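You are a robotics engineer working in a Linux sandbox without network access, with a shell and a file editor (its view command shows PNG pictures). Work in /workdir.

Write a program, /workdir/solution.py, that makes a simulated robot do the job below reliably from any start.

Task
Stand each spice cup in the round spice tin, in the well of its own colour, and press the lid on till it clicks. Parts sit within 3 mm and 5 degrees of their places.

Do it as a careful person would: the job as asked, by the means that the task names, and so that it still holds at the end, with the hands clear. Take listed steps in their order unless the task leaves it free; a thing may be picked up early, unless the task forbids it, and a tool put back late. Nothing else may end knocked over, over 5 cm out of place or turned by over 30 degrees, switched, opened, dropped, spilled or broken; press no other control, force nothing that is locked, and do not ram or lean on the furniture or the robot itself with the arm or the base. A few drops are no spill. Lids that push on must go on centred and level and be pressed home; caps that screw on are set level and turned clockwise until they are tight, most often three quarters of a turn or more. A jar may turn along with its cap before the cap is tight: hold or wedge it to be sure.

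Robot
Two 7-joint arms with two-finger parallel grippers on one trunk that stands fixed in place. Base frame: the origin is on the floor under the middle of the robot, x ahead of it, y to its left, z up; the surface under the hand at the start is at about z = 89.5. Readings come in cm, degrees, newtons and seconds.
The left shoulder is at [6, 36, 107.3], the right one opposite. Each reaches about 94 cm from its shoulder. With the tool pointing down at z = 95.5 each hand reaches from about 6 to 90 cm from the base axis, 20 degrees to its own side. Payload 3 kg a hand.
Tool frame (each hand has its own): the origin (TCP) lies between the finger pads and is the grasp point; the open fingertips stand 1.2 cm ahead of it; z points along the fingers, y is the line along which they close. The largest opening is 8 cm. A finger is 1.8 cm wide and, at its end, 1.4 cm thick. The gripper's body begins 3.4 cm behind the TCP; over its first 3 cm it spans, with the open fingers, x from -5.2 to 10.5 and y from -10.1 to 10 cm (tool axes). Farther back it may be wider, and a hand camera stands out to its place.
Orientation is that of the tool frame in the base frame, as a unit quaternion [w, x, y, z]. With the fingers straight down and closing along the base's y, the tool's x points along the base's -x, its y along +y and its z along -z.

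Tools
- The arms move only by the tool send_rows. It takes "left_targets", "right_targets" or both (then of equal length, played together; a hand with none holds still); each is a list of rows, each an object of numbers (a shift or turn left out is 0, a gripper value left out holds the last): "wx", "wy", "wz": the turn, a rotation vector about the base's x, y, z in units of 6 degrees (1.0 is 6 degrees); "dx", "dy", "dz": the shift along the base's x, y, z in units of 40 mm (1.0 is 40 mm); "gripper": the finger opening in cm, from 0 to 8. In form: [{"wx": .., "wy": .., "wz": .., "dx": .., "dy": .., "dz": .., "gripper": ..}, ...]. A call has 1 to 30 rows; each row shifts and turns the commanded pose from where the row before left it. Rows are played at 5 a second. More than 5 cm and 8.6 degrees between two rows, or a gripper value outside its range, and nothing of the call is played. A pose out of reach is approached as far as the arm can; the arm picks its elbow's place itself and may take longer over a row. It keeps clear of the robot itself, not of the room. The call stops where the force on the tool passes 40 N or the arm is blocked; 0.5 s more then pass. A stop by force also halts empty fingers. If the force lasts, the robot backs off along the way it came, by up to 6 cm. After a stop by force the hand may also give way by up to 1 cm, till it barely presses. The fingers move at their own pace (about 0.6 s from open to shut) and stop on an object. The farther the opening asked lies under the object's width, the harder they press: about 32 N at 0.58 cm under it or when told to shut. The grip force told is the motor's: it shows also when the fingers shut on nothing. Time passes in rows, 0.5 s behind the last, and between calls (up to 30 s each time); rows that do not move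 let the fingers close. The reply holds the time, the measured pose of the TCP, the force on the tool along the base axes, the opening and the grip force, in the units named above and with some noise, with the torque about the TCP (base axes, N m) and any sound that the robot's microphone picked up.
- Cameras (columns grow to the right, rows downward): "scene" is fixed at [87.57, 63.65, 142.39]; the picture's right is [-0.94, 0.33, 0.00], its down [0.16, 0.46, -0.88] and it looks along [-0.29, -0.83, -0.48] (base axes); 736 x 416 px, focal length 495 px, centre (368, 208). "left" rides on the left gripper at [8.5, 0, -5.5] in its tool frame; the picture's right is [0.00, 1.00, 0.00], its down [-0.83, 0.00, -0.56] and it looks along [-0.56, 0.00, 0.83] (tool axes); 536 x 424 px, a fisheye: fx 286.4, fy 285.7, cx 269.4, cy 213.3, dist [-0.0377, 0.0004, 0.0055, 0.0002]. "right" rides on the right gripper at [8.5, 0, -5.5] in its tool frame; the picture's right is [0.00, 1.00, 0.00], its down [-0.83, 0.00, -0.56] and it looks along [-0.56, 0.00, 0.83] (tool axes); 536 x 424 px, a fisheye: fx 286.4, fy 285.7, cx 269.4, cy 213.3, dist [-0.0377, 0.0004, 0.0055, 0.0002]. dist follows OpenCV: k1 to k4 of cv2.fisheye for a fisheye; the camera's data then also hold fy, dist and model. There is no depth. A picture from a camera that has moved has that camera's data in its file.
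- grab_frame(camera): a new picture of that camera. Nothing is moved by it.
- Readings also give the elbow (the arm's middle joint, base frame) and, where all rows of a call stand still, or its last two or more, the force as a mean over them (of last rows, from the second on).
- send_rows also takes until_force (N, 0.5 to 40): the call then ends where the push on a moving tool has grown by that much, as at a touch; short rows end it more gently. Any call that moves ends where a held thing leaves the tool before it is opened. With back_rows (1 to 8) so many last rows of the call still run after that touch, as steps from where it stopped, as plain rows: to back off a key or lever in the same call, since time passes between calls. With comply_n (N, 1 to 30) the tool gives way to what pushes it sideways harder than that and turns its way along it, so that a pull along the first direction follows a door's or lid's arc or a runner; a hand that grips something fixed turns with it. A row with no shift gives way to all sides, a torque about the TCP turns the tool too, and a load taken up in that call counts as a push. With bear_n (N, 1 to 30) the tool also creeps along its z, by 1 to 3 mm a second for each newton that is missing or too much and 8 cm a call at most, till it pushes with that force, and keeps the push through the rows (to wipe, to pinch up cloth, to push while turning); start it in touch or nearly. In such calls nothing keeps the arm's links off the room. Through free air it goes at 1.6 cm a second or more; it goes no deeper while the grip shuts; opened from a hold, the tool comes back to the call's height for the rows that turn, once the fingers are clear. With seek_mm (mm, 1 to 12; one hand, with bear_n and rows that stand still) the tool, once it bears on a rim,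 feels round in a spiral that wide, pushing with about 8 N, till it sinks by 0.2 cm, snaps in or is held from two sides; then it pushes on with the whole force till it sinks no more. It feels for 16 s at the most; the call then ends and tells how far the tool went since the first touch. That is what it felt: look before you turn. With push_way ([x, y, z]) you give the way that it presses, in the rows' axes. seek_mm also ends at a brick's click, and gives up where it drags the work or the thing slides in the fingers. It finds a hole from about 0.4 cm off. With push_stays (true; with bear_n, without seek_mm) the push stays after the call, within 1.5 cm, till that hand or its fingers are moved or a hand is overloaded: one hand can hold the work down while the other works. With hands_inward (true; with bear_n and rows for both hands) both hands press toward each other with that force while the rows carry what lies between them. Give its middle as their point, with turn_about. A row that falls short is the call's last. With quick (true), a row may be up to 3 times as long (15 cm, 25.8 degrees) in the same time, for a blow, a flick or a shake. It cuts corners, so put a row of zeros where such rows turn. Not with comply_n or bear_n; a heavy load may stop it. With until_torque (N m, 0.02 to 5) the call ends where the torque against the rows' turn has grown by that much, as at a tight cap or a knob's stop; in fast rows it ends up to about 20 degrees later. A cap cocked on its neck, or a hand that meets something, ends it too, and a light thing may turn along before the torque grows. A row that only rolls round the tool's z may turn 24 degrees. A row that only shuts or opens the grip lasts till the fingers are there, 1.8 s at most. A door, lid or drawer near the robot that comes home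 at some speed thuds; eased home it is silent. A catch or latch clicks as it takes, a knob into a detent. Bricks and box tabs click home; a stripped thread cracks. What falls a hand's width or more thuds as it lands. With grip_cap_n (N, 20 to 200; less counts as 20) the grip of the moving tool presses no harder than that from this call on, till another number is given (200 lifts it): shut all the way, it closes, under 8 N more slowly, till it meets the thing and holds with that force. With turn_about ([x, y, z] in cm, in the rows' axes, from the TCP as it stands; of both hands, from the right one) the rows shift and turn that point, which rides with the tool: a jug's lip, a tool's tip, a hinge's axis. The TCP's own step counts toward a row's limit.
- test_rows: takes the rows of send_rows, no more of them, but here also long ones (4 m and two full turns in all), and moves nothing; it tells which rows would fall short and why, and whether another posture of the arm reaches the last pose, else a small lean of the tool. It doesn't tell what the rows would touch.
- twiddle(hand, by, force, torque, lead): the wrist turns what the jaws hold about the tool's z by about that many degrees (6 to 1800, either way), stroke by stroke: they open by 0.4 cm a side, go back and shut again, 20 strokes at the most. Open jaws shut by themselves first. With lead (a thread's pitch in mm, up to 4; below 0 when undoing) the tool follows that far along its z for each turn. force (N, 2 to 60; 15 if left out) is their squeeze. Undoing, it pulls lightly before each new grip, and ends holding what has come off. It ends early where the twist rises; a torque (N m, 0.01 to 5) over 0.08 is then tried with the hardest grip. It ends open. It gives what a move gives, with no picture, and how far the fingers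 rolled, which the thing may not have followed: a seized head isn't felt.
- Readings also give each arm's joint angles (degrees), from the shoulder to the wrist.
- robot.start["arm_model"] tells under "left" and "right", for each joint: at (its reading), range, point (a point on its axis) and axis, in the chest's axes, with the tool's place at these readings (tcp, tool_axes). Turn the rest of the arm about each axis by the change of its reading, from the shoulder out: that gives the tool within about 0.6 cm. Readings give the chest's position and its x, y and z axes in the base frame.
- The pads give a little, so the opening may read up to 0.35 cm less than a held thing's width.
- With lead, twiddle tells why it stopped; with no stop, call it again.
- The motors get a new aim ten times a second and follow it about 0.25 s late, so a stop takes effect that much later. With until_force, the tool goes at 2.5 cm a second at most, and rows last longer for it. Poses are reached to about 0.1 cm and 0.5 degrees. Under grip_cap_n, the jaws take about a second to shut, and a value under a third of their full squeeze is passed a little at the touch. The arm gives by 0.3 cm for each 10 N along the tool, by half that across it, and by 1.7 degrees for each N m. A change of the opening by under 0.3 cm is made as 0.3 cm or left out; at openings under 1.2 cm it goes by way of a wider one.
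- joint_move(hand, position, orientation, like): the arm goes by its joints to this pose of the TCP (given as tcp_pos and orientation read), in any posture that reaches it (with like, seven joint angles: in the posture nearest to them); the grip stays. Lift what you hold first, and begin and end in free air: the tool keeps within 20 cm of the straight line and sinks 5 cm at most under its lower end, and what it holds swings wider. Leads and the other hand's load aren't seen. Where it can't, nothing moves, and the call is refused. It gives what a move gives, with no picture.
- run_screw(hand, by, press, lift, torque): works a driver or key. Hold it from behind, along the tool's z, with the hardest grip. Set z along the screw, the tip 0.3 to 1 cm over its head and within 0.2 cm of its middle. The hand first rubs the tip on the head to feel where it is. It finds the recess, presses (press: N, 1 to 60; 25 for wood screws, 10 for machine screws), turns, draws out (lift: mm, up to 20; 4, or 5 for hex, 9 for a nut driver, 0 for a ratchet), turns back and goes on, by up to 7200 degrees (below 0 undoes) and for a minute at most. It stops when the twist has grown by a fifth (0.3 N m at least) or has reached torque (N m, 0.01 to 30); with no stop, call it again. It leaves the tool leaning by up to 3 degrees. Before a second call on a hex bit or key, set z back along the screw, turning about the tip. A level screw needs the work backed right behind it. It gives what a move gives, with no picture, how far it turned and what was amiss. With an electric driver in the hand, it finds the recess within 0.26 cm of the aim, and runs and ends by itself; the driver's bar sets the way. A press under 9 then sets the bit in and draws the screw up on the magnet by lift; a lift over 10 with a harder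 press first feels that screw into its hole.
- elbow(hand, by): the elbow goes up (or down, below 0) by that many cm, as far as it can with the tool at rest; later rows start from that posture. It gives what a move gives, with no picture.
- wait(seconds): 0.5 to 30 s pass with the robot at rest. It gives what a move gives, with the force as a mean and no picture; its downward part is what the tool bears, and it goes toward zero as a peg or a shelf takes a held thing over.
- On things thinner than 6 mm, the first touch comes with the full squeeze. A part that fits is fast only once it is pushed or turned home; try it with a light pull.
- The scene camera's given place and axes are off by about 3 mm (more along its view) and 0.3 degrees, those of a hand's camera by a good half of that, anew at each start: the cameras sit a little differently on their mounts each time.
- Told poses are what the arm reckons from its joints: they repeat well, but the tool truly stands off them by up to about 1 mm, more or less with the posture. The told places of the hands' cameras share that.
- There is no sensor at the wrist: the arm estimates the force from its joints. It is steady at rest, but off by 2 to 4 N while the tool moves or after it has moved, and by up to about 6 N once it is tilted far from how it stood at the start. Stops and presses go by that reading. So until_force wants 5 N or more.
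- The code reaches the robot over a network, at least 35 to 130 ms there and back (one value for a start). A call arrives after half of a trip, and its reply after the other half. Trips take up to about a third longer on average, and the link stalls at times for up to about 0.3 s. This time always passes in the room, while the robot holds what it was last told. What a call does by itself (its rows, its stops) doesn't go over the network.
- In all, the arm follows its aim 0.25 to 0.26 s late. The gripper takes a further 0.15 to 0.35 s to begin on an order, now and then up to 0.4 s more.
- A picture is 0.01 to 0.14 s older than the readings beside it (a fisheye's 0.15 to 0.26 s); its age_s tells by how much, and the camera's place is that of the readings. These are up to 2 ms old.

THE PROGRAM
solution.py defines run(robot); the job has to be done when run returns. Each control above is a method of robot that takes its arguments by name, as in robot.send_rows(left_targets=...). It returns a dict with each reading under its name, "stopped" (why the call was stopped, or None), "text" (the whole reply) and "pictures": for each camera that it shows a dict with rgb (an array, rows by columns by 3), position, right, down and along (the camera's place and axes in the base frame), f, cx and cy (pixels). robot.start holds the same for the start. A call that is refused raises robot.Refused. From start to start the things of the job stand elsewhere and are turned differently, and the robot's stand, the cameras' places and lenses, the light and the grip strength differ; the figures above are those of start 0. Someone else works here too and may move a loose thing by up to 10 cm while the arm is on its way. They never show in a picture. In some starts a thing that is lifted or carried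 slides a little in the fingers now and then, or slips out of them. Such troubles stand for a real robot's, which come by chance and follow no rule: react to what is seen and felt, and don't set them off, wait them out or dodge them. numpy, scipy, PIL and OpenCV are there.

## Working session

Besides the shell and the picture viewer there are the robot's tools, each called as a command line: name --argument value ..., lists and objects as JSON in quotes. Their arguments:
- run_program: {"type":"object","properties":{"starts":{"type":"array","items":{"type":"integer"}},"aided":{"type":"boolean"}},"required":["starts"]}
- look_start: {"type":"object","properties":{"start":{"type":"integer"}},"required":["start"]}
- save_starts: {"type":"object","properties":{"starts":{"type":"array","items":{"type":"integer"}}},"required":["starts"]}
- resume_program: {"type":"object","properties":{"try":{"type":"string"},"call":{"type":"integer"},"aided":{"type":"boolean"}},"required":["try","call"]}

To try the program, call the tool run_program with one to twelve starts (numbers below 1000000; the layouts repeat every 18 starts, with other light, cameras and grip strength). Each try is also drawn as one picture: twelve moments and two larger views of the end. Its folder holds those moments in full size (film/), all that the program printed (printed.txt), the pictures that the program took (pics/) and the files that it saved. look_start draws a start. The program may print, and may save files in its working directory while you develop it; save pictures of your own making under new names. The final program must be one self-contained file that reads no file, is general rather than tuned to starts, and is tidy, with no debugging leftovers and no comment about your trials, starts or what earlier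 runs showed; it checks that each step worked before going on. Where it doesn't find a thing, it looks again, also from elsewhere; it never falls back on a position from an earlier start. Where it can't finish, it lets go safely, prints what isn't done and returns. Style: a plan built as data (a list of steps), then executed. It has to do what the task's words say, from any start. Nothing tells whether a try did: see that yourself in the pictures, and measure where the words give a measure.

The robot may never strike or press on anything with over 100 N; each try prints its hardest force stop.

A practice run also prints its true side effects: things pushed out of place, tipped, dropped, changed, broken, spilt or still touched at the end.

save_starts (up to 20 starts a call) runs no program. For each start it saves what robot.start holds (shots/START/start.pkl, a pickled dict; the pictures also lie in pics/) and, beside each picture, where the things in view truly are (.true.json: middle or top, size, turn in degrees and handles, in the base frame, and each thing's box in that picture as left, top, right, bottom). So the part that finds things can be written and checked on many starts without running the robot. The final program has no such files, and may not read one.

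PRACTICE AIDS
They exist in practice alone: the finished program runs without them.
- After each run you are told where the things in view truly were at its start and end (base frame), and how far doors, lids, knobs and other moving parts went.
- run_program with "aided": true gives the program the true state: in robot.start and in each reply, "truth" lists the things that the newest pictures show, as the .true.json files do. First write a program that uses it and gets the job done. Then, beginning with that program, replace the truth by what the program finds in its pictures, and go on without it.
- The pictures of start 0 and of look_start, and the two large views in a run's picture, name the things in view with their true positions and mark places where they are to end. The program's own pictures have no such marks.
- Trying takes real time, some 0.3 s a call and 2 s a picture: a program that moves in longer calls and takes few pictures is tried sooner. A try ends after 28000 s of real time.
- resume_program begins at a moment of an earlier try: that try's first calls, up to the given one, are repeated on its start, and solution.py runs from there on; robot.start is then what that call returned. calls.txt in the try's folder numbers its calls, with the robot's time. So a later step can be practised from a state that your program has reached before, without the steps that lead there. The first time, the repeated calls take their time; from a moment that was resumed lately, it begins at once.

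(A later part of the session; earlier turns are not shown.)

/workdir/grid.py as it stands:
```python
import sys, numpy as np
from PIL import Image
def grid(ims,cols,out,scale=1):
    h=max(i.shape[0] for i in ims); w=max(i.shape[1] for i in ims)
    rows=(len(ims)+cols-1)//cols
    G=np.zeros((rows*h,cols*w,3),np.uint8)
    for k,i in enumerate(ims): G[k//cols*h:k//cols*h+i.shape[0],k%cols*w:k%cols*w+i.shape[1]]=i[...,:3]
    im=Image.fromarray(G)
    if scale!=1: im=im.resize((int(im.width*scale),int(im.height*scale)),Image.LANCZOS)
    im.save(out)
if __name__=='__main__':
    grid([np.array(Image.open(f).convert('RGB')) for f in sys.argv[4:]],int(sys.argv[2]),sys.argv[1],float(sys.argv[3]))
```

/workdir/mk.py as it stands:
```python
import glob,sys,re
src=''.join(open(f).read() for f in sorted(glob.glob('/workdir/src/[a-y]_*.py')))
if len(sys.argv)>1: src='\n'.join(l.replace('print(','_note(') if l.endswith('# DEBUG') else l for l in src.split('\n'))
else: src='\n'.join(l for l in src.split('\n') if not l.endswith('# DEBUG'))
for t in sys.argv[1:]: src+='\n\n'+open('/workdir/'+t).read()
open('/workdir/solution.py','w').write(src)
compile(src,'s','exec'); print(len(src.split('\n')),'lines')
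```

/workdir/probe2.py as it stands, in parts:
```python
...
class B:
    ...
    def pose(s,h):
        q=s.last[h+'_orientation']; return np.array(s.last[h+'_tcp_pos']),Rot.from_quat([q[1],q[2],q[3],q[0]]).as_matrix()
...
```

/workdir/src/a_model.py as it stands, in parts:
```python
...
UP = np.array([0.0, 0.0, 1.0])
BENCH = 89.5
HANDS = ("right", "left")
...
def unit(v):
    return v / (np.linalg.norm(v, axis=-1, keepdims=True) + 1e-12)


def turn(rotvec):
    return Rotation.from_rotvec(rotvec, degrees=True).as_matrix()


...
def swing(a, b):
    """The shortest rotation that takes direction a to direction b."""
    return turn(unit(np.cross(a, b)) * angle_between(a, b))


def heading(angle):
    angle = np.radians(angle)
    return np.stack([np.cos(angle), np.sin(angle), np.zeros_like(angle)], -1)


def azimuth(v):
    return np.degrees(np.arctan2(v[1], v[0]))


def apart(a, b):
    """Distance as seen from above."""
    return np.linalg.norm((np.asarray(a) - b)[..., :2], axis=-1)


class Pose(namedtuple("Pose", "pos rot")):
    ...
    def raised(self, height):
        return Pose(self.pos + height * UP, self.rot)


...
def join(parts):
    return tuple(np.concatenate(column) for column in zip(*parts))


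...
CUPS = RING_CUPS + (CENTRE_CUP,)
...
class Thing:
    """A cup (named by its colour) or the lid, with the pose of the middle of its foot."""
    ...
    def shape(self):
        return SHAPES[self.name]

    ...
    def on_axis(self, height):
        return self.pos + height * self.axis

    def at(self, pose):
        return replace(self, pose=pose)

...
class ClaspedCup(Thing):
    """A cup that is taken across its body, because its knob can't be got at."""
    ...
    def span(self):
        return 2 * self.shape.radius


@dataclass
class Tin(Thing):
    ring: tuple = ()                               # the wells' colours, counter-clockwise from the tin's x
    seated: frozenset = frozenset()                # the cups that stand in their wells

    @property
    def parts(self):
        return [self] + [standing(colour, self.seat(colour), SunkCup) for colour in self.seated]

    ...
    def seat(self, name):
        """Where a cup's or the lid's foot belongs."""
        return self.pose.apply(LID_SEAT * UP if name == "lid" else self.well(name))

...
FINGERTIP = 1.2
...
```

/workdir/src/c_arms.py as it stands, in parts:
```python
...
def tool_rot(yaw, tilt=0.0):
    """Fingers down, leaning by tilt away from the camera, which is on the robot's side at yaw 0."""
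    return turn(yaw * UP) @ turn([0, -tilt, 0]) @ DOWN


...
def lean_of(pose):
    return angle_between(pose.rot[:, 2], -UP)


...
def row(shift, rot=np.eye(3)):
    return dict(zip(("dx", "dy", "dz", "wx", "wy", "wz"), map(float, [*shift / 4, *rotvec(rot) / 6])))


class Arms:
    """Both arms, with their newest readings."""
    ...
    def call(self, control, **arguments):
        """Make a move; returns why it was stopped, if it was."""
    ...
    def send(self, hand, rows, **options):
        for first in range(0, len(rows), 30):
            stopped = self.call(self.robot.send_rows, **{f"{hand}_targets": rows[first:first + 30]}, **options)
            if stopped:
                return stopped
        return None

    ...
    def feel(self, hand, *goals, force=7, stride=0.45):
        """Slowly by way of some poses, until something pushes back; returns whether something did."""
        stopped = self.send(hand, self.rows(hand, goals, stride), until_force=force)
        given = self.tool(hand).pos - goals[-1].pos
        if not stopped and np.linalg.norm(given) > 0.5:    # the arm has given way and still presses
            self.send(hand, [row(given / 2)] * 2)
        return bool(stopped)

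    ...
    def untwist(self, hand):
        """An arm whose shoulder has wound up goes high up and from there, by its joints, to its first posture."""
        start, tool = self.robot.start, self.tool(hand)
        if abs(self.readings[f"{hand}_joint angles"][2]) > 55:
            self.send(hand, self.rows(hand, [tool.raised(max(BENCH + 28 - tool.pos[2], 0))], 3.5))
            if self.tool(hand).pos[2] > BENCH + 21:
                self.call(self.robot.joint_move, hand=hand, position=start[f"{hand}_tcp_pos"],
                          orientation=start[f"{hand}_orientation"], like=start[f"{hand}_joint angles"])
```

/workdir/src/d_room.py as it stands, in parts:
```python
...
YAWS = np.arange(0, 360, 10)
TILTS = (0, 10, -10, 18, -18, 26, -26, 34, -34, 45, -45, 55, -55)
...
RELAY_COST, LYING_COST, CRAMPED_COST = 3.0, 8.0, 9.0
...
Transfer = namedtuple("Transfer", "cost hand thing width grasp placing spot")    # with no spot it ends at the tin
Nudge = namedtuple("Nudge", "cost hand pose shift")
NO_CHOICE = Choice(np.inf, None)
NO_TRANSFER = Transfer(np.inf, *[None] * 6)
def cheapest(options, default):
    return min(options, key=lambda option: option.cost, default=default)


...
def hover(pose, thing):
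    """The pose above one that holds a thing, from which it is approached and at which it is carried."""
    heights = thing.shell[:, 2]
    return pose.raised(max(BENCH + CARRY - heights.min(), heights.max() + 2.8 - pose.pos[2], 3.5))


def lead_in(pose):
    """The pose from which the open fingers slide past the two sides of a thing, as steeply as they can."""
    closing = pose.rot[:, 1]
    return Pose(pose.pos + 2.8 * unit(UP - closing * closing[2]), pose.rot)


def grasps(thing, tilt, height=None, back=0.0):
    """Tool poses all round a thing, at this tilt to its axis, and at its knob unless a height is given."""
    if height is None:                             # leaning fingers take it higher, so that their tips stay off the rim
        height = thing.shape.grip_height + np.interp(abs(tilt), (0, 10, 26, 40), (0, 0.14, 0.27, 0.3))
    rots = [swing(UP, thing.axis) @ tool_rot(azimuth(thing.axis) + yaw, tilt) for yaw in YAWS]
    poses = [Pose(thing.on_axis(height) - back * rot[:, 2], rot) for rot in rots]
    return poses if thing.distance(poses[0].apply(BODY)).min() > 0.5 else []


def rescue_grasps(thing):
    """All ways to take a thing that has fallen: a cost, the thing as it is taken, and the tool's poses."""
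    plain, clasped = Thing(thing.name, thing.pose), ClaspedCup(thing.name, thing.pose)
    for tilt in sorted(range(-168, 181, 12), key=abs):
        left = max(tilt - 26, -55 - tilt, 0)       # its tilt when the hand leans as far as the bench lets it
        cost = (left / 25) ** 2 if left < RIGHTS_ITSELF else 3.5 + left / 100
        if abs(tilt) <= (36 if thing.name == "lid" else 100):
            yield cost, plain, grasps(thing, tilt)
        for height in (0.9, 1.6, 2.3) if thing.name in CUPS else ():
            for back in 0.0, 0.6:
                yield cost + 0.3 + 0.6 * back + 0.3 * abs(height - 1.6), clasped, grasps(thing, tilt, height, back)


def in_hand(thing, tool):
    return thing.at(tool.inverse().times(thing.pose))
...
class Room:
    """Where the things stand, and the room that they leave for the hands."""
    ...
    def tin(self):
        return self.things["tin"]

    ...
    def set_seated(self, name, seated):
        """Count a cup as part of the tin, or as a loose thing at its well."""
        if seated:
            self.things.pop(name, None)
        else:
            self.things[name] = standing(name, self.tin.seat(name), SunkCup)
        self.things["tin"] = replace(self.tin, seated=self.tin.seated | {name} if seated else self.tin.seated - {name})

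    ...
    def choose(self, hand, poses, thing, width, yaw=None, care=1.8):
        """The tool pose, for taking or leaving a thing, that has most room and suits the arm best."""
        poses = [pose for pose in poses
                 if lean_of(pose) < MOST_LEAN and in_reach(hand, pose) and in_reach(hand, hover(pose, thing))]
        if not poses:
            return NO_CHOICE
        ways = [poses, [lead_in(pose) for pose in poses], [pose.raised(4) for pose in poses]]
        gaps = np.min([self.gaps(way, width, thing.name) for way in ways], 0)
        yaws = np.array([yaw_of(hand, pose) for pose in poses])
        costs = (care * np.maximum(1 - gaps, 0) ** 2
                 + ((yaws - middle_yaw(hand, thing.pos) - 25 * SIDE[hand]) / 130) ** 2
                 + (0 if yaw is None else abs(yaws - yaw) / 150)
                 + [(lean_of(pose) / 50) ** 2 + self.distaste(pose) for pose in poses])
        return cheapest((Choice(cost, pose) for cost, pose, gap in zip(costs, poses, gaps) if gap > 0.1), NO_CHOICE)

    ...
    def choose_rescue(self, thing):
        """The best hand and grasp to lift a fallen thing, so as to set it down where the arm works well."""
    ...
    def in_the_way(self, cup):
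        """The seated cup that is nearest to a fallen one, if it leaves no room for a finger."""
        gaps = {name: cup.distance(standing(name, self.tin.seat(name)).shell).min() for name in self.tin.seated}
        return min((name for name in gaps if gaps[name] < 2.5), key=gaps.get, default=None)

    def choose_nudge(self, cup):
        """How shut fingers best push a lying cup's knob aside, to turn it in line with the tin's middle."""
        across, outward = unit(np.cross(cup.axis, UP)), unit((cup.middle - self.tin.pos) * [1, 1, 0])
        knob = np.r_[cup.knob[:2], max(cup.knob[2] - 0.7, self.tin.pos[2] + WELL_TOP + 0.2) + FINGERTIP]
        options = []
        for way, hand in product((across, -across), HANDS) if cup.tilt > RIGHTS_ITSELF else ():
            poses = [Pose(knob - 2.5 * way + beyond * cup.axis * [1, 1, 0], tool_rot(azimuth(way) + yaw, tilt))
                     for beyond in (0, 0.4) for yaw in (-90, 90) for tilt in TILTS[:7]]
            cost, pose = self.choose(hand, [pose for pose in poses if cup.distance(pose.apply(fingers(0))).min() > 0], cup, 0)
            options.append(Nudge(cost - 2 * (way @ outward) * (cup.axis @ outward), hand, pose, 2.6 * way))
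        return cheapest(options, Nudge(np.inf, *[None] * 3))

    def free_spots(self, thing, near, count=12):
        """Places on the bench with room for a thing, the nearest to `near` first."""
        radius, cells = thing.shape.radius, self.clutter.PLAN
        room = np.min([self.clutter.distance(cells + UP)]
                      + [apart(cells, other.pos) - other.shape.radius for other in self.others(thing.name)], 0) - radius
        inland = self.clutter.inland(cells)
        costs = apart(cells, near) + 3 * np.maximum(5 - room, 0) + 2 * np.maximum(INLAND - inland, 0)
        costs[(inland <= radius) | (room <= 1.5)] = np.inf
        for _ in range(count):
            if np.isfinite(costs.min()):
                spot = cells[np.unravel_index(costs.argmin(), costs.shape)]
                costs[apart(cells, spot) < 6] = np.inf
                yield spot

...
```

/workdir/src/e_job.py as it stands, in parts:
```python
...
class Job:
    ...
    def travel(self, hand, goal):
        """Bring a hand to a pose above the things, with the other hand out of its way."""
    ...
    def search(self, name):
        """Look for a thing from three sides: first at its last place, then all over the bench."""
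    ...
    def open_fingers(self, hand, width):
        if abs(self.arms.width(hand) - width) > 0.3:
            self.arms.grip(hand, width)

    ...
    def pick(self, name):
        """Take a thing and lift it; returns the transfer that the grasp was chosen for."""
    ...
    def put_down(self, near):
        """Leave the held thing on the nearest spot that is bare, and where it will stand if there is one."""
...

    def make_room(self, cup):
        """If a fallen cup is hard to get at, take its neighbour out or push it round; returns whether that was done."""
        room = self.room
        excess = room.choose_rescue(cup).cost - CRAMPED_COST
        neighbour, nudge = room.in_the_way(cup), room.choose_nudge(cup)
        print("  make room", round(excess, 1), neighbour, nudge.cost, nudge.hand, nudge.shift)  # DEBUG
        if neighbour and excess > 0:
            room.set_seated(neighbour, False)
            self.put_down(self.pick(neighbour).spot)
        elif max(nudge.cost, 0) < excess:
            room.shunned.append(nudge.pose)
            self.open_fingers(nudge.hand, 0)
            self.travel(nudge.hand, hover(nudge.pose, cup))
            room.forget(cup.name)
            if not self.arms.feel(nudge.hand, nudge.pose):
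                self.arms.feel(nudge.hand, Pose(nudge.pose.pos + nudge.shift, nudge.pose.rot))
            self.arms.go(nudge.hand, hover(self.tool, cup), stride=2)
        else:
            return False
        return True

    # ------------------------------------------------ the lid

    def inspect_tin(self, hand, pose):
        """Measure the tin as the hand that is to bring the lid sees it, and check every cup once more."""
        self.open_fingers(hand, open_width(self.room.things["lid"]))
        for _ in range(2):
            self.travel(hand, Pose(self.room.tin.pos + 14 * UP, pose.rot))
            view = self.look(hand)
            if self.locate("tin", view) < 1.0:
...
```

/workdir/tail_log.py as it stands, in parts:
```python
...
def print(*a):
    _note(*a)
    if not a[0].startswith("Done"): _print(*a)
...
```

```bash
cd /workdir/runs; for r in 015_start2 015_start4; do echo == $r; grep -n -E "INJECT|  find|Trying|Done|transfer|CRASH|  lay|probe|make room|stopped" $r/trace.txt | sed 's/array//g' | sed -E 's/w [0-9.]+ F/F/; s/\["stopped.*/STOP/' | python3 -c "
import sys,re
last=None; prev=[]
for l in sys.stdin:
    l=l.rstrip()[:140]
    m=re.search(r'find tin ([0-9.]+) \(\(\[\s*([-0-9.]+)\s*,\s*([-0-9.]+)',l)
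    if m:
        p=(float(m[2]),float(m[3]))
        if float(m[1])>.5:
            if last and abs(p[0]-last[0])+abs(p[1]-last[1])>.6:
                print('...'); print('\n'.join(prev[-4:])); print(l)
            last=p
    else: prev.append(l)
"; done
```

```text
== 015_start2
...
24:  transfer red right Thing 0.25 None 40 lean 0 rel 0 gap [0.91] 3.5
28:  find red 0.89 (([ 78.13, -23.84,  89.46]), 0)
34:  INJECT red 45.8
40:Trying to stand the red cup in its well: test drop.
50:  find tin 0.78 (([ 59.68, -31.81,  89.42]), 0)
...
105:  INJECT purple 157.7
111:Trying to stand the purple cup in its well: test drop.
121:  find purple 0.67 (([ 64.45, -35.19,  92.11]), 90)
122:  make room inf None 0.35248286848348365 right [ 2.   -1.66 -0.  ]
134:  find tin 0.76 (([ 60.22, -33.21,  89.42]), 0)
...
495:  make room -4.4 None 0.46580602720078146 right [-2.38  1.04  0.  ]
496:  transfer yellow right ClaspedCup 4.65 [ 54.21 -31.95  92.25] 66 lean 7 rel 84 gap [0.29] 6.1
500:  find yellow 0.61 (([ 55.19, -29.78,  92.29]), 91)
505:Trying to stand the yellow cup in its well: the fingers don't hold the yellow cup.
514:  find tin 0.64 (([ 58.79, -33.06,  89.39]), 0)
...
517:  make room -2.6 None 0.7466556195282676 right [-2.3   1.22  0.  ]
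518:  transfer yellow right ClaspedCup 6.4 [ 52.93 -31.42  92.22] 62 lean 7 rel 84 gap [0.21] 6.1
522:  find yellow 0.58 (([ 54.03, -29.3 ,  92.3 ]), 91)
527:Trying to stand the yellow cup in its well: the fingers don't hold the yellow cup.
536:  find tin 0.63 (([ 57.34, -32.75,  89.36]), 0)
...
539:  make room -0.1 None inf right [-2.24  1.31  0.  ]
540:  transfer yellow right ClaspedCup 8.86 [ 51.88 -30.33  92.27] 60 lean 9 rel 120 gap [0.21] 6.1
544:  find yellow 0.74 (([ 52.84, -28.34,  93.23]), 110)
549:Trying to stand the yellow cup in its well: the fingers don't hold the yellow cup.
558:  find tin 0.65 (([ 56.61, -31.49,  89.39]), 0)
== 015_start4
...
540:  make room -3.3 None 0.14353146296512453 left [-2.57  0.36 -0.  ]
541:  transfer green left ClaspedCup 5.73 [45.74 -6.25 92.3 ] -98 lean 6 rel 84 gap [0.17] 6.1
546:  find green 0.72 (([ 56.4 , -20.03,  92.21]), 91)
551:Trying to stand the green cup in its well: the fingers don't hold the green cup.
563:  find tin 0.7 (([ 60.98, -19.22,  89.4 ]), 0)
...
566:  make room -2.7 None 0.45330041760840195 right [-2.57  0.39 -0.  ]
567:  transfer green left ClaspedCup 6.33 [45.35 -6.61 92.24] -99 lean 6 rel 84 gap [0.21] 6.1
572:  find green 0.66 (([ 55.04, -19.58,  92.21]), 91)
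577:Trying to stand the green cup in its well: the fingers don't hold the green cup.
587:  find tin 0.71 (([ 61.73, -19.13,  89.4 ]), 0)
...
590:  make room -1.3 None 0.29835674965135883 right [-2.58  0.28 -0.  ]
591:  transfer green left ClaspedCup 7.71 [45.84 -6.15 92.21] -96 lean 6 rel 84 gap [0.25] 6.1
596:  find green 0.64 (([ 55.86, -19.21,  92.14]), 91)
601:Trying to stand the green cup in its well: the fingers don't hold the green cup.
611:  find tin 0.71 (([ 62.43, -18.35,  89.39]), 0)
...
636:  make room -0.1 None 0.39979696549477195 right [-2.6  -0.05  0.  ]
637:  transfer green left ClaspedCup 8.88 [46.33 -5.68 92.23] -89 lean 6 rel 84 gap [0.17] 6.1
642:  find green 0.64 (([ 56.79, -18.6 ,  92.16]), 90)
647:Trying to stand the green cup in its well: the fingers don't hold the green cup.
657:  find tin 0.71 (([ 63.55, -16.82,  89.4 ]), 0)
```

```bash
cd /workdir; cp -r src src_v3; cat t_rescue.py | head -50; cat dev.py | head -40; grep -n "def fit_held" -A22 src/b_vision.py
```

```text
from t_cases import *
F=pickle.load(open('true_fits.pkl','rb'))
def go(i):
    c=C[i]; views,tin,others=setup(c)
    L=loadlog(c['run']); T0={}
    sv=[logview(L[k]) for k in (0,1,3,4,5,6,7)]
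    for e in L[:8]:
        for t in e[2].get('truth') or []:
            if short(t['name']): T0[short(t['name'])]=t
    R=Room(); R.clutter=Clutter(sv,[standing(n,[*t['centre'][:2],BENCH]) for n,t in T0.items()])
    R.things={t.name:t for t in others}; th=Thing(c['name'],Pose(*F[i])); R.things[th.name]=th
    out=f'{i:2d} {th.name:7s} tilt {th.tilt:3.0f} r {apart(th.middle,tin.pos):4.1f} z {th.middle[2]-BENCH:.1f} seated {len(tin.seated)}'
    for k in range(3):
        t0=time.time()
        while nb:=R.in_the_way(th):
            out+=' -'+nb; R.things['tin']=replace(R.tin,seated=R.tin.seated-{nb})
        try: t=R.choose_next_move(th)
        except Setback as e: return out+' NONE'
        held=in_hand(t.thing,t.grasp)
        out+=f"\n     {t.hand[0]} {type(t.thing).__name__[:5]} cost {t.cost:.1f} lean {lean_of(t.grasp):.0f} rel {angle_between(held.axis,-UP):.0f} h {th.pose.local(t.grasp.pos)[2]:.1f} gap {R.gaps([t.grasp],t.width,th.name)[0]:.2f} {time.time()-t0:.1f}s"
        if t.spot is None: break
        t0=time.time()
        for n,spot in enumerate(R.free_spots(held,t.spot)):
            ch=R.choose_laying(t.hand,held,spot,yaw_of(t.hand,t.grasp))
            if n==0: first=ch,spot
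            if ch.cost<LYING_COST: break
        else: (ch,spot),n=first,0
        th=carried(held,ch.pose)
        out+=f" -> spot{n} {spot[:2]} cost {ch.cost:.1f} lean {lean_of(ch.pose):.0f} tilt {th.tilt:.0f} {time.time()-t0:.1f}s"
        if th.tilt<RIGHTS_ITSELF: break
        ax=unit(th.axis*[1,1,0]); th=Thing(th.name,Pose(spot+th.shape.radius*UP-2.45*ax,swing(UP,ax))); R.things[th.name]=th
    return out
if __name__=='__main__':
    cv2.setNumThreads(1)
    with Pool(2) as p:
        for r in p.imap(go,list(map(int,sys.argv[1:])) or sorted(F)): print(r)
import glob, json, pickle, numpy as np, cv2, time
exec(''.join(open(f).read() for f in sorted(glob.glob('/workdir/src/[a-y]_*.py'))))
from grid import grid
np.set_printoptions(suppress=True,precision=2,linewidth=170)
NAMES=dict(turmeric='yellow',chilli='red',elachi='green',salt='white',jeera='blue',pepper='black',cloves='purple',masala='orange')
def short(n): return {'spice tin':'tin','spice tin lid':'lid'}.get(n) or (NAMES.get(n.split()[0]) if n.endswith(' cup') else None)
def toolpose(st,h):
    q=st[h+'_orientation']; return Pose(np.array(st[h+'_tcp_pos']),Rotation.from_quat([*q[1:],q[0]]).as_matrix())
def mkview(pic,st,c): return View(pic) if c=='scene' else View(pic,toolpose(st,c),st[c+'_width'])
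def draw(v,things,S=2,box=None,mask=True,gain=1.3):
    im=v.picture['rgb'].astype(np.float32)*gain
    if mask: im[v.clear==0]=im[v.clear==0]*.7+[50,0,50]
    x0,y0,x1,y1=box or (0,0,im.shape[1],im.shape[0])
    im=np.clip(cv2.resize(im[y0:y1,x0:x1],None,fx=S,fy=S,interpolation=cv2.INTER_CUBIC),0,255).astype(np.uint8)
    for t in things:
        P=t.edges(v.eye)[0]; P=P[v.sees(P,things)]
        for u in (v.project(P)-[x0,y0]+.5)*S-.5: cv2.circle(im,(round(u[0]),round(u[1])),1 if S>1.5 else 0,(0,255,255),-1)
    return im
def loadlog(p):
    L=pickle.load(open(glob.glob(f'/workdir/runs/{p}*/log.pkl')[0],'rb'))
    for e in L:
        q=e[2]['pictures'][e[1]]
        if q['rgb'].ndim<3: q['rgb']=cv2.imdecode(q['rgb'],1)
    return L
def logview(e): return mkview(e[2]['pictures'][e[1]],e[3],e[1])
SURE=0.52
352:def fit_held(thing, view):
353-    """Measure how a cup or the lid hangs in the fingers. A slide or swing counts only if it shows clearly."""
354-    play = freedom((0.15, 0.1, 0.15), (1, 3, 0), view.tool.rot, view.tool.pos - thing.middle)
355-    guesses = [(thing, 0.15, 0.0), (thing, 1, 0.04), (fit_colour(thing, [view], 4 * play), 4, 0.1)]
356-    guesses += [(thing.nudged(np.r_[slide * view.tool.rot[:, 2], 0, 0, 0]), 1, 0.1) for slide in (0.55, 1.1)]
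357-    sightings = []
358-    for guess, size, doubt in guesses:
359-        fitted, support = fit_edges(guess, [view], size * play, (), (8, 5, 3, 2, 1.5) if size >= 1 else (3, 2, 1.5))
360-        sightings.append(Sighting(fitted, support - doubt))
361-    return best_of(sightings)
362-
363-
364-def looks_seated(name, tin, view):
365-    """Whether a picture shows clearly that a cup is down in its well, and not caught on the well's edge."""
366-    seated = standing(name, tin.seat(name), SunkCup)
367-    guesses = [seated, seated.nudged(np.r_[0.8 * UP, 0, 0, 0])]
368-    guesses += [seated.nudged(np.r_[0.15 * way + 0.55 * UP, 0.15 * np.cross(way, UP)])
369-                for way in heading(np.arange(0, 360, 60))]
370-    play = freedom((0.1, 0.1, 0.15), (2, 2, 0))
371-    cup, support = best_of(Sighting(*fit_edges(guess, [view], play, [tin])) for guess in guesses)
372-    print("  seated?", name, round(support, 2), cup.pos - tin.seat(name), round(cup.tilt, 1))  # DEBUG
373-    return support > 0.6 and tin.offset(cup) < 0.25 and cup.tilt < 4
374-
```

```bash
cd /workdir; python - <<'E'
import re
def sub(f,a,b):
    s=open(f).read(); assert s.count(a)==1,(f,a,s.count(a)); open(f,'w').write(s.replace(a,b))
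sub('src/a_model.py','''        return 2 * self.shape.radius

''','''        return 2 * self.shape.radius


class EndwiseCup(Thing):
    """A lying cup that is taken between its foot and the top of its knob, because its sides can't be got at."""

    @property
    def span(self):
        return self.shape.height

''')
f='src/d_room.py'
sub(f,'''Nudge = namedtuple("Nudge", "cost hand pose shift")\n''','')
s=open(f).read()
a=s.index('    def choose_nudge'); b=s.index('    def free_spots'); s=s[:a]+s[b:]
open(f,'w').write(s)
sub(f,'''def grasps(thing, tilt, height=None, back=0.0):
    """Tool poses all round a thing, at this tilt to its axis, and at its knob unless a height is given."""''','''def grasps(thing, tilt, height=None, back=0.0, aside=0.0, roll=0):
    """Tool poses all round a thing, at this tilt to its axis, and at its knob unless a height is given."""''')
sub(f,'''    rots = [swing(UP, thing.axis) @ tool_rot(azimuth(thing.axis) + yaw, tilt) for yaw in YAWS]
    poses = [Pose(thing.on_axis(height) - back * rot[:, 2], rot) for rot in rots]
''','''    rots = [swing(UP, thing.axis) @ tool_rot(azimuth(thing.axis) + yaw, tilt) @ turn(roll * UP) for yaw in YAWS]
    poses = [Pose(thing.on_axis(height) - rot @ [aside, 0, back], rot) for rot in rots]
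''')
sub(f,'''    plain, clasped = Thing(thing.name, thing.pose), ClaspedCup(thing.name, thing.pose)
''','''    plain, clasped, endwise = (kind(thing.name, thing.pose) for kind in (Thing, ClaspedCup, EndwiseCup))
''')
sub(f,'''                yield cost + 0.3 + 0.6 * back + 0.3 * abs(height - 1.6), clasped, grasps(thing, tilt, height, back)
''','''                yield cost + 0.3 + 0.6 * back + 0.3 * abs(height - 1.6), clasped, grasps(thing, tilt, height, back)
    for back, aside, roll in product((0.0, 0.4, 0.8), (0.0, 0.5, -0.5), (90, -90)) if thing.name in CUPS else ():
        yield 4.5 + back + abs(aside), endwise, grasps(thing, 90, endwise.span / 2, back, aside, roll)
''')
sub(f,'''        ways = [poses, [lead_in(pose) for pose in poses], [pose.raised(4) for pose in poses]]
        gaps = np.min([self.gaps(way, width, thing.name) for way in ways], 0)
''','''        ways = [poses, [lead_in(pose) for pose in poses], [pose.raised(4) for pose in poses]]
        gaps = np.min([self.gaps(way, width, thing.name) for way in ways]
                      + [self.gaps(poses, min(width, thing.span), thing.name)], 0)     # nothing may get pinched
''')
f='src/e_job.py'
s=open(f).read()
a=s.index('    def make_room'); b=s.index('    # ------------------------------------------------ the lid')
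s=s[:a]+'''    def make_room(self, cup):
        """If a fallen cup is hard to get at, take its neighbour out of the tin; returns whether that was done."""
        neighbour = self.room.in_the_way(cup)
        if not neighbour or self.room.choose_rescue(cup).cost < CRAMPED_COST:
            return False
        self.room.set_seated(neighbour, False)
        self.put_down(self.pick(neighbour).spot)
        return True

'''+s[b:]
open(f,'w').write(s)
E
cat > t_lying.py <<'E'
from dev import *
from multiprocessing import Pool
import sys
RING=('yellow','red','green','white','blue','black','purple')
def go(a):
    pos,well,az,z,full=a
    R=Room(); tin=Tin('tin',Pose(np.array([*pos,BENCH]),turn(20*UP)),RING)
    name=RING[well]
    R.things['tin']=replace(tin,seated=frozenset(c for c in CUPS if c!=name) if full else frozenset())
    out=azimuth(tin.seat(name)-tin.pos); ax=heading(out+az+0.)
    mid=tin.seat(name)+z*UP
    th=Thing(name,Pose(mid-1.56*ax,swing(UP,ax)))
    # push inward till it is free of the wall
    for _ in range(40):
        if apart(th.shell,tin.pos).max()<8.42: break
        th=th.at(Pose(th.pos-.08*heading(out),th.pose.rot))
    R.things[name]=th; n=0; t0=time.time()
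    while True:
        t=R.choose_rescue(th)
        if t.cost<CRAMPED_COST or not (nb:=R.in_the_way(th)): break
        R.things['tin']=replace(R.tin,seated=R.tin.seated-{nb}); n+=1
    if not t.hand: return f'{pos} w{well} az{az:4d} full{full} out{n} NONE'
    return f'{pos} w{well} az{az:4d} full{full} out{n} {t.hand[0]} {type(t.thing).__name__[:5]} cost {t.cost:.1f} lean {lean_of(t.grasp):.0f} gap {R.gaps([t.grasp],t.width,name)[0]:.2f} slack {t.width-t.thing.span:.1f} {time.time()-t0:.1f}s'
if __name__=='__main__':
    A=[((62,-28),w,az,2.5,1) for w in (0,2,4) for az in (0,30,60,75,90,105,120,150,180)]
    with Pool(2) as p:
        for r in p.imap(go,A): print(r)
E
OMP_NUM_THREADS=1 python t_lying.py
```

```text
Still running in the background as job /tmp/bash_jobs.1000/b56620676867 (pid 5959).
```

```bash
sleep 120; cat /tmp/bash_jobs.1000/b56620676867/stdout /tmp/bash_jobs.1000/b56620676867/stderr; top -bn1 | head -12
```

```text
(62, -28) w0 az   0 full1 out2 r Clasp cost 7.3 lean 6 gap 0.34 slack 1.4 37.0s
(62, -28) w0 az  30 full1 out3 NONE
(62, -28) w0 az  60 full1 out3 NONE
(62, -28) w0 az  75 full1 out3 NONE
(62, -28) w0 az  90 full1 out3 NONE
(62, -28) w0 az 105 full1 out3 r Endwi cost 9.8 lean 10 gap 0.11 slack 1.4 68.4s
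(62, -28) w0 az 120 full1 out3 NONE
(62, -28) w0 az 150 full1 out3 NONE
(62, -28) w0 az 180 full1 out3 r Clasp cost 5.5 lean 6 gap 0.19 slack 1.4 44.6s
(62, -28) w2 az   0 full1 out2 l Clasp cost 4.7 lean 6 gap 0.30 slack 1.4 44.0s
(62, -28) w2 az  30 full1 out3 NONE
(62, -28) w2 az  60 full1 out3 NONE
(62, -28) w2 az  75 full1 out3 NONE
(62, -28) w2 az  90 full1 out3 NONE
(62, -28) w2 az 105 full1 out3 r Endwi cost 10.2 lean 10 gap 0.11 slack 1.4 42.5s
(62, -28) w2 az 120 full1 out3 NONE
(62, -28) w2 az 150 full1 out3 NONE
(62, -28) w2 az 180 full1 out3 r Clasp cost 6.0 lean 6 gap 0.19 slack 1.4 49.4s
(62, -28) w4 az   0 full1 out2 r Clasp cost 4.7 lean 6 gap 0.30 slack 1.4 22.3s
(62, -28) w4 az  30 full1 out3 NONE
(62, -28) w4 az  60 full1 out3 NONE
(62, -28) w4 az  75 full1 out3 NONE
(62, -28) w4 az  90 full1 out3 NONE
(62, -28) w4 az 105 full1 out3 r Endwi cost 9.9 lean 10 gap 0.11 slack 1.4 52.0s
(62, -28) w4 az 120 full1 out3 NONE
(62, -28) w4 az 150 full1 out3 NONE
(62, -28) w4 az 180 full1 out3 r Clasp cost 8.3 lean 6 gap 0.19 slack 1.4 35.8s
top - 13:18:54 up  8:01,  0 users,  load average: 0.89, 1.54, 1.13
Tasks: 80 total, 1 running, 78 sleep, 0 d-sleep, 0 stopped, 1 zombie
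%Cpu(s):  0.0 us,  0.0 sy,  0.0 ni, 97.6 id,  2.4 wa,  0.0 hi,  0.0 si,  0.0 st 
MiB Mem :   3984.7 total,   3635.6 free,    341.7 used,    241.6 buff/cache     
MiB Swap:      0.0 total,      0.0 free,      0.0 used.   3643.0 avail Mem 

  PID USER      PR  NI    VIRT    RES    SHR S  %CPU  %MEM     TIME+ COMMAND
    1 root      10 -10   66400  13524   9888 S   0.0   0.3   2:14.96 process_a+
    2 root      20   0       0      0      0 S   0.0   0.0   0:00.01 kthreadd
    3 root      20   0       0      0      0 S   0.0   0.0   0:00.00 pool_work+
    4 root       0 -20       0      0      0 I   0.0   0.0   0:00.00 kworker/R+
    5 root       0 -20       0      0      0 I   0.0   0.0   0:00.00 kworker/R+
```

```bash
cd /workdir; python - <<'E'
def sub(f,a,b):
    s=open(f).read(); assert s.count(a)==1,(f,a,s.count(a)); open(f,'w').write(s.replace(a,b))
import shutil
shutil.copy('src_v3/a_model.py','src/a_model.py'); shutil.copy('src_v3/d_room.py','src/d_room.py')
f='src/d_room.py'
sub(f,'''Nudge = namedtuple("Nudge", "cost hand pose shift")\n''','''Roll = namedtuple("Roll", "cost hand pose way")\n''')
s=open(f).read()
a=s.index('    def choose_nudge'); b=s.index('    def free_spots')
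s=s[:a]+'''    def choose_roll(self, cup):
        """How shut fingertips, laid on a cup that lies in the tin, best roll it away from the wall."""
        way = unit(np.cross(cup.axis, UP))
        way *= np.sign(way @ (self.tin.pos - cup.middle))
        top = cup.on_axis(1.6) + (cup.shape.radius + FINGERTIP) * UP
        options = []
        for hand, back in product(HANDS, (0.8, 0.5, 0.2)) if abs(cup.tilt - 90) < 25 else ():
            poses = [Pose(top - back * way, tool_rot(azimuth(way) + yaw, tilt)) for yaw in (-90, 90) for tilt in TILTS[:3]]
            cost, pose = self.choose(hand, poses, cup, 0)
            options.append(Roll(cost - 2 * back, hand, pose, way))
        return cheapest(options, Roll(np.inf, *[None] * 3))

'''+s[b:]
open(f,'w').write(s)
sub(f,'''        gaps = np.min([self.gaps(way, width, thing.name) for way in ways], 0)
''','''        gaps = np.min([self.gaps(way, width, thing.name) for way in ways]
                      + [self.gaps(poses, min(width, thing.span), thing.name)], 0)     # nothing else may get pinched
''')
f='src/e_job.py'
s=open(f).read()
a=s.index('    def make_room'); b=s.index('    # ------------------------------------------------ the lid')
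s=s[:a]+'''    def make_room(self, cup):
        """If a fallen cup is hard to get at, take a neighbour out or roll it off the wall; returns whether that was done."""
        room = self.room
        if apart(cup.middle, room.tin.pos) > room.tin.shape.radius or room.choose_rescue(cup).cost < CRAMPED_COST:
            return False
        neighbour, roll = room.in_the_way(cup), room.choose_roll(cup)
        print("  make room", neighbour, roll.cost, roll.hand, roll.way, cup.middle - room.tin.pos, cup.axis)  # DEBUG
        if neighbour:
            room.set_seated(neighbour, False)
            self.put_down(self.pick(neighbour).spot)
        elif roll.pose:
            self.open_fingers(roll.hand, 0)
            self.travel(roll.hand, hover(roll.pose, cup))
            self.arms.feel(roll.hand, roll.pose.raised(0.2))
            self.arms.send(roll.hand, [row(0.15 * roll.way)] * 30, bear_n=5)
            self.arms.go(roll.hand, hover(self.tool, cup), stride=2)
        return bool(neighbour or roll.pose)

'''+s[b:]
open(f,'w').write(s)
f='src/c_arms.py'
sub(f,'''        """An arm whose shoulder has wound up goes high up and from there, by its joints, to its first posture."""
        start, tool = self.robot.start, self.tool(hand)
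        if abs(self.readings[f"{hand}_joint angles"][2]) > 55:
''','''        """An arm whose shoulder or wrist has wound up goes high up and then, by its joints, to its first posture."""
        start, tool, angles = self.robot.start, self.tool(hand), self.readings[f"{hand}_joint angles"]
        if abs(angles[2]) > 55 or abs(angles[4]) > 100 or angles[5] < 0:
''')
E
python t_joints.py 01[01] | cut -c1-120 | head -50; sed -n 186,197p runs/015_start2/trace.txt | cut -c1-120
```

```text
010_start3 l [ -7. -28. -18.  49. -34.  44. -62.] [ 40.  53.  18. 133.   2. 122.  47.] elbow z 120.0 y 17.0 40.0
010_start3 r [ -4. -28. -17.  53. -13.  47. -83.] [ 39.  50.  17. 133.  18.  85.  60.] elbow z 121.0 y -39.0 -16.0
010_start5 l [   3.  -33.  -33.   51.  -18.   45. -129.] [ 50.  52.   4. 134.  22. 109.  24.] elbow z 120.0 y 17.0 45.0
010_start5 r [ -1. -34. -36.  48. -26.  49. -87.] [ 50.  53.  11. 132.  23.  93.  77.] elbow z 120.0 y -46.0 -18.0
010_start7 l [ -23.  -28.  -14.   53.  -94.   31. -101.] [ 36.  49.  35. 133.  10.  82.  34.] elbow z 122.0 y 18.0 38.0
010_start7 r [   2.  -31.  -29.   57.  -15.   27. -100.] [ 47.  48.  13. 132.  28.  85.  72.] elbow z 122.0 y -44.0 -19.
010_start9 l [  0. -28. -16.  57.  -8.  65. -62.] [ 20.  38.   7. 133.   5.  85.  23.] elbow z 127.0 y 30.0 39.0
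010_start9 r [-11. -35. -56.  55. -21.  38. -68.] [ 58.  50.  17. 132.  26.  87.  64.] elbow z 122.0 y -47.0 -18.0
011_start13 l [  4. -28. -19.  66.  -9.  59. -63.] [ 38.  41.   9. 132.   3.  85.  23.] elbow z 126.0 y 19.0 40.0
011_start13 r [-12. -27.  -8.  51. -13.  34. -66.] [ 32.  50.  22. 132.  10.  85.  61.] elbow z 121.0 y -38.0 -18.0
011_start14 l [  5. -29. -22.  67. -11.  65. -63.] [ 34.  38.   6. 132.   4.  82.  25.] elbow z 127.0 y 24.0 41.0
011_start14 r [ -10.  -27.   -7.   57.  -13.   33. -107.] [ 33.  48.  20. 133.   2.  86.  23.] elbow z 122.0 y -38.0 -19
011_start15 l [ -1. -29. -21.  53. -10.  58. -61.] [ 35.  49.  10. 133.  11.  88.  23.] elbow z 122.0 y 18.0 40.0
011_start15 r [-20. -28. -26.  47. -20.  39. -66.] [ 42.  59.  27. 132.  10.  86.  70.] elbow z 116.0 y -41.0 -18.0
011_start16 l [  3. -29. -23.  49. -11.  50. -62.] [ 41.  52.   9. 132.  10.  82.  23.] elbow z 120.0 y 18.0 41.0
011_start16 r [ -20.  -27.  -11.   48.  -24.   40. -114.] [ 40.  55.  33. 133.   8.  86.  26.] elbow z 119.0 y -38.0 -17
011_start17 l [  3. -29. -21.  49. -10.  53. -62.] [ 39.  53.   9. 132.   4.  82.  43.] elbow z 120.0 y 18.0 41.0
011_start17 r [-13. -27. -11.  62. -10.  55. -66.] [ 30.  44.  18. 132.   1.  85.  32.] elbow z 124.0 y -38.0 -20.0
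011_start18 l [ -2. -28. -16.  60.  -8.  26. -61.] [ 24.  50.  10. 133.   9.  82.  24.] elbow z 122.0 y 27.0 39.0
011_start18 r [-18. -27. -13.  49. -13.  56. -94.] [ 28.  53.  21. 133.   8.  86.  50.] elbow z 120.0 y -41.0 -19.0
011_start21 l [  5. -31. -29.  56. -15.  61. -63.] [ 47.  47.  12. 132.   4.  86.  44.] elbow z 123.0 y 15.0 43.0
011_start21 r [  -6.  -28.  -17.   48.  -14.   46. -114.] [ 38.  53.  18. 133.   4.  85.  23.] elbow z 120.0 y -39.0 -16
011_start23 l [  4. -28. -19.  52.  -9.  46. -63.] [ 34.  51.  12. 132.   9.  83.  23.] elbow z 121.0 y 18.0 40.0
011_start23 r [ -2. -28. -26.  49.  -9.  52. -67.] [ 44.  53.  13. 132.   3.  85.  76.] elbow z 120.0 y -40.0 -17.0
011_start26 l [-26. -28. -13.  63. -20.  35. -62.] [ 35.  46.  29. 132.  17.  82.  26.] elbow z 124.0 y 19.0 38.0
011_start26 r [-12. -27. -12.  61. -12.  50. -67.] [ 28.  42.  19. 132.   8.  89.  23.] elbow z 125.0 y -38.0 -22.0
011_start27 l [ -7. -28. -14.  52.  -8.  36. -62.] [ 30.  54.  13. 133.   4.  82.  23.] elbow z 119.0 y 20.0 38.0
011_start27 r [  7. -37. -40.  52. -24.  47. -78.] [ 51.  53.   6. 132.  24.  85.  75.] elbow z 120.0 y -49.0 -18.0
011_start28 l [ -0. -28. -13.  54.  -6.  65. -61.] [ 26.  49.   9. 132.   0.  86.  24.] elbow z 122.0 y 25.0 38.0
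011_start28 r [ -4. -28. -13.  47. -11.  18. -66.] [ 31.  55.  16. 133.   4.  85.  25.] elbow z 119.0 y -39.0 -19.0
011_start29 l [  2. -30. -25.  49. -13.  44. -62.] [ 38.  52.   9. 132.  12.  82.  23.] elbow z 120.0 y 19.0 42.0
011_start29 r [-13. -27. -10.  48. -14.  42. -88.] [ 29.  57.  35. 132.  13.  85.  22.] elbow z 117.0 y -37.0 -19.0
   [118] pic 41 right
   [119] t=340.8 r n=10 [64.6, -48.06, 111.02] w 0.0 F [-0.6, 1.3, -2.1]  
   [120] pic 42 right
  find tin 0.78 (array([ 60.22, -33.2 ,  89.42]), 0)
  anyhow 0.67 (array([ 64.  , -37.99,  92.1 ]), 90)
  find purple 0.67 (array([ 64.65, -35.63,  92.09]), 90)
  make room inf None inf right [-2.51  0.7   0.  ]
Trying to stand the purple cup in its well: no grasp has room enough.
  transfer blue right Thing 0.41 None 10 lean 0 rel 0 gap [1.63] 3.5
   [121] t=363.9 r n=1 [64.6, -48.06, 111.02] w 3.5 F [0.0, 1.0, -2.2]  
   [122] t=368.0 r n=17 [75.68, -12.07, 101.27] w 3.5 F [-0.6, 0.7, -1.2]  
   [123] pic 43 right
```

```bash
cd /workdir; cat > tail_stuck.py <<'E'
def _run(robot):
    robot.start=dict(robot.start); arms=Arms(robot); arms.call(robot.wait,seconds=0.5)
    print("q",arms.readings['right_joint angles'])
    robot.start.update({'right_tcp_pos':[62.85,-28.34,124.59],'right_orientation':[0,0,1,0],'right_joint angles':[5.1,3.0,2.7,89.0,-0.1,87.9,7.8]})
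    try: arms.untwist('right')
    except Setback as e: print("setback",e)
    print("q",arms.readings['right_joint angles'],arms.tool('right').pos,arms.readings['text'][-600:])
E
python mk.py tail_log.py tail_stuck.py
```

```text
1749 lines
```

resume_program --try "015_start10" --call 87 --aided true

```text
start 10: the program crashed; ended at 283 s after 0 calls; force stops 0; side effects: none; picture: runs/016_start10/film.png
truly, at the start (base frame, cm): spice tin middle [67.2, -24.3, 92.3], turned -90.0 degrees; turmeric cup middle [58.8, 3.3, 91.9], turned -32.0 degrees; chilli cup middle [80.6, -21.8, 91.9], turned -163.0 degrees; elachi cup middle [62.4, -3.8, 91.9], turned -90.0 degrees; salt cup middle [62.2, 12.8, 91.9], turned -124.0 degrees; jeera cup middle [65.0, -10.3, 91.9], turned -89.0 degrees; pepper cup middle [74.0, -11.0, 91.9], turned -75.0 degrees; cloves cup middle [79.5, 12.9, 91.9], turned -27.0 degrees; masala cup middle [73.1, 3.7, 91.9], turned -88.0 degrees; spice tin lid middle [70.3, -49.8, 91.5], turned 55.0 degrees; cup of amasi starter middle [90.0, -2.0, 92.8], turned -90.0 degrees; fourth bench drawer middle [77.9, -36.3, 76.2], slid to 0.0 (shut 0.0, open 39.0)
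truly, at the end (base frame, cm): spice tin middle [67.1, -24.4, 92.3], turned -91.0 degrees; turmeric cup middle [58.8, 3.3, 91.9], turned -32.0 degrees; chilli cup middle [61.7, -27.1, 92.6], turned -31.0 degrees; elachi cup middle [62.4, -3.8, 91.9], turned -90.0 degrees; salt cup middle [62.2, 12.8, 91.9], turned -124.0 degrees; jeera cup middle [64.9, -30.2, 92.2], turned -81.0 degrees; pepper cup middle [74.0, -11.0, 91.9], turned -75.0 degrees; cloves cup middle [79.5, 12.9, 91.9], turned -27.0 degrees; masala cup middle [73.1, 3.7, 91.9], turned -88.0 degrees; spice tin lid middle [70.3, -49.8, 91.5], turned 55.0 degrees; water jug middle [95.0, -19.3, 97.0], turned 90.0 degrees; fourth bench drawer middle [77.9, -36.3, 76.2], slid to 0.0 (shut 0.0, open 39.0); cup of amasi starter middle [90.0, -2.0, 92.8], turned -90.0 degrees; dial middle [90.0, -54.0, 94.3], turned to 0.0 degrees (shut 0.0, open 355.0); kitchen timer middle [90.0, -54.0, 91.2], turned -90.0 degrees; filter tap middle [106.1, -40.0, 108.7], turned to -0.0 degrees (shut 0.0, open 50.0)
truly, parts that move: fourth bench drawer slides from 0 (shut) to 390 (open) mm: 0 at the start, 0 to 0 on the way, 0 at the end; third bench drawer slides from 0 (shut) to 390 (open) mm: 0 at the start, 0 to 0 on the way, 0 at the end; roti press lid turns from 0 (shut) to 100 (open) degrees: 100 at the start, 100 to 100 on the way, 100 at the end; dial turns from 0 (shut) to 355 (open) degrees: 0 at the start, 0 to 0 on the way, 0 at the end; filter tap turns from 0 (shut) to 50 (open) degrees: -0 at the start, -0 to -0 on the way, -0 at the end
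Traceback (most recent call last):
  File "solution.py", line 1734, in run
    r=_Logged(robot)
  File "solution.py", line 1719, in __init__
    s.log=[('start',c,dict(pictures={c:robot.start['pictures'][c]},truth=robot.start.get('truth')),s._st()) for c in ('left','right','scene')]
                                       ~~~~~~~~~~~~~~~~~~~~~~~^^^
KeyError: 'left'
```

```bash
cd /workdir; sed -i "s/for c in ('left','right','scene')\]/for c in ('left','right','scene') if c in robot.start['pictures']]/" tail_log.py; python mk.py tail_log.py tail_stuck.py
```

```text
1749 lines
```

resume_program --try "015_start10" --call 87 --aided true

```text
start 10: the program ran to its end; ended at 285 s after 2 calls; force stops 0; side effects: none; picture: runs/017_start10/film.png
truly, at the start (base frame, cm): spice tin middle [67.2, -24.3, 92.3], turned -90.0 degrees; turmeric cup middle [58.8, 3.3, 91.9], turned -32.0 degrees; chilli cup middle [80.6, -21.8, 91.9], turned -163.0 degrees; elachi cup middle [62.4, -3.8, 91.9], turned -90.0 degrees; salt cup middle [62.2, 12.8, 91.9], turned -124.0 degrees; jeera cup middle [65.0, -10.3, 91.9], turned -89.0 degrees; pepper cup middle [74.0, -11.0, 91.9], turned -75.0 degrees; cloves cup middle [79.5, 12.9, 91.9], turned -27.0 degrees; masala cup middle [73.1, 3.7, 91.9], turned -88.0 degrees; spice tin lid middle [70.3, -49.8, 91.5], turned 55.0 degrees; cup of amasi starter middle [90.0, -2.0, 92.8], turned -90.0 degrees; fourth bench drawer middle [77.9, -36.3, 76.2], slid to 0.0 (shut 0.0, open 39.0)
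truly, at the end (base frame, cm): spice tin middle [67.1, -24.4, 92.3], turned -91.0 degrees; turmeric cup middle [58.8, 3.3, 91.9], turned -32.0 degrees; chilli cup middle [61.7, -27.1, 92.6], turned -31.0 degrees; elachi cup middle [62.4, -3.8, 91.9], turned -90.0 degrees; salt cup middle [62.2, 12.8, 91.9], turned -124.0 degrees; jeera cup middle [64.9, -30.2, 92.2], turned -81.0 degrees; pepper cup middle [74.0, -11.0, 91.9], turned -75.0 degrees; cloves cup middle [79.5, 12.9, 91.9], turned -27.0 degrees; masala cup middle [73.1, 3.7, 91.9], turned -88.0 degrees; spice tin lid middle [70.3, -49.8, 91.5], turned 55.0 degrees; water jug middle [95.0, -19.3, 97.0], turned 90.0 degrees; fourth bench drawer middle [77.9, -36.3, 76.2], slid to 0.0 (shut 0.0, open 39.0); cup of amasi starter middle [90.0, -2.0, 92.8], turned -90.0 degrees; dial middle [90.0, -54.0, 94.3], turned to 0.0 degrees (shut 0.0, open 355.0); kitchen timer middle [90.0, -54.0, 91.2], turned -90.0 degrees; filter tap middle [106.1, -40.0, 108.7], turned to -0.0 degrees (shut 0.0, open 50.0)
truly, parts that move: fourth bench drawer slides from 0 (shut) to 390 (open) mm: 0 at the start, 0 to 0 on the way, 0 at the end; dial turns from 0 (shut) to 355 (open) degrees: 0 at the start, 0 to 0 on the way, 0 at the end; filter tap turns from 0 (shut) to 50 (open) degrees: -0 at the start, -0 to -0 on the way, -0 at the end
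q [-23.1, 16.4, 40.9, 99.8, 159.2, -32.7, -165.3]
q [-19.0, 15.2, 35.2, 99.1, 163.8, -33.0, -169.3] [ 64.08 -25.77 107.83] , 107.83]
right_orientation: [0.307, -0.104, 0.945, 0.032]
right_contact_force: [0.0, 0.4, -0.7]
right_moment: [0.13, -0.03, -0.17]
right_width: 2.3
right_finger_force: 0.1
right_joint angles: [-19.0, 15.2, 35.2, 99.1, 163.8, -33.0, -169.3]
right_elbow: [21.5, -36.3, 136.02]
right hand out of reach, approached as far as the arm can: row 1 (row 1: joint 5, 6 at its end (1 is at the shoulder); short by 0.5 cm and 0.0 degrees)
right joints allow a turn about the tool's z of: [280.0, -40.0]
chest position: [0.01, -0.03, 107.28]
chest axes: [[1.0, 0.0, 0.0], [0.0, 1.0, 0.0003], [0.0, -0.0003, 1.0]]
```

```bash
cd /workdir; python - <<'E'
def sub(f,a,b):
    s=open(f).read(); assert s.count(a)==1,(f,a,s.count(a)); open(f,'w').write(s.replace(a,b))
sub('src/c_arms.py','''            if self.tool(hand).pos[2] > BENCH + 21:
                self.call(self.robot.joint_move, hand=hand, position=start[f"{hand}_tcp_pos"],
                          orientation=start[f"{hand}_orientation"], like=start[f"{hand}_joint angles"])
''','''            self.call(self.robot.joint_move, hand=hand, position=start[f"{hand}_tcp_pos"],
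                      orientation=start[f"{hand}_orientation"], like=start[f"{hand}_joint angles"])
''')
E
python mk.py tail_log.py tail_stuck.py
```

```text
1748 lines
```

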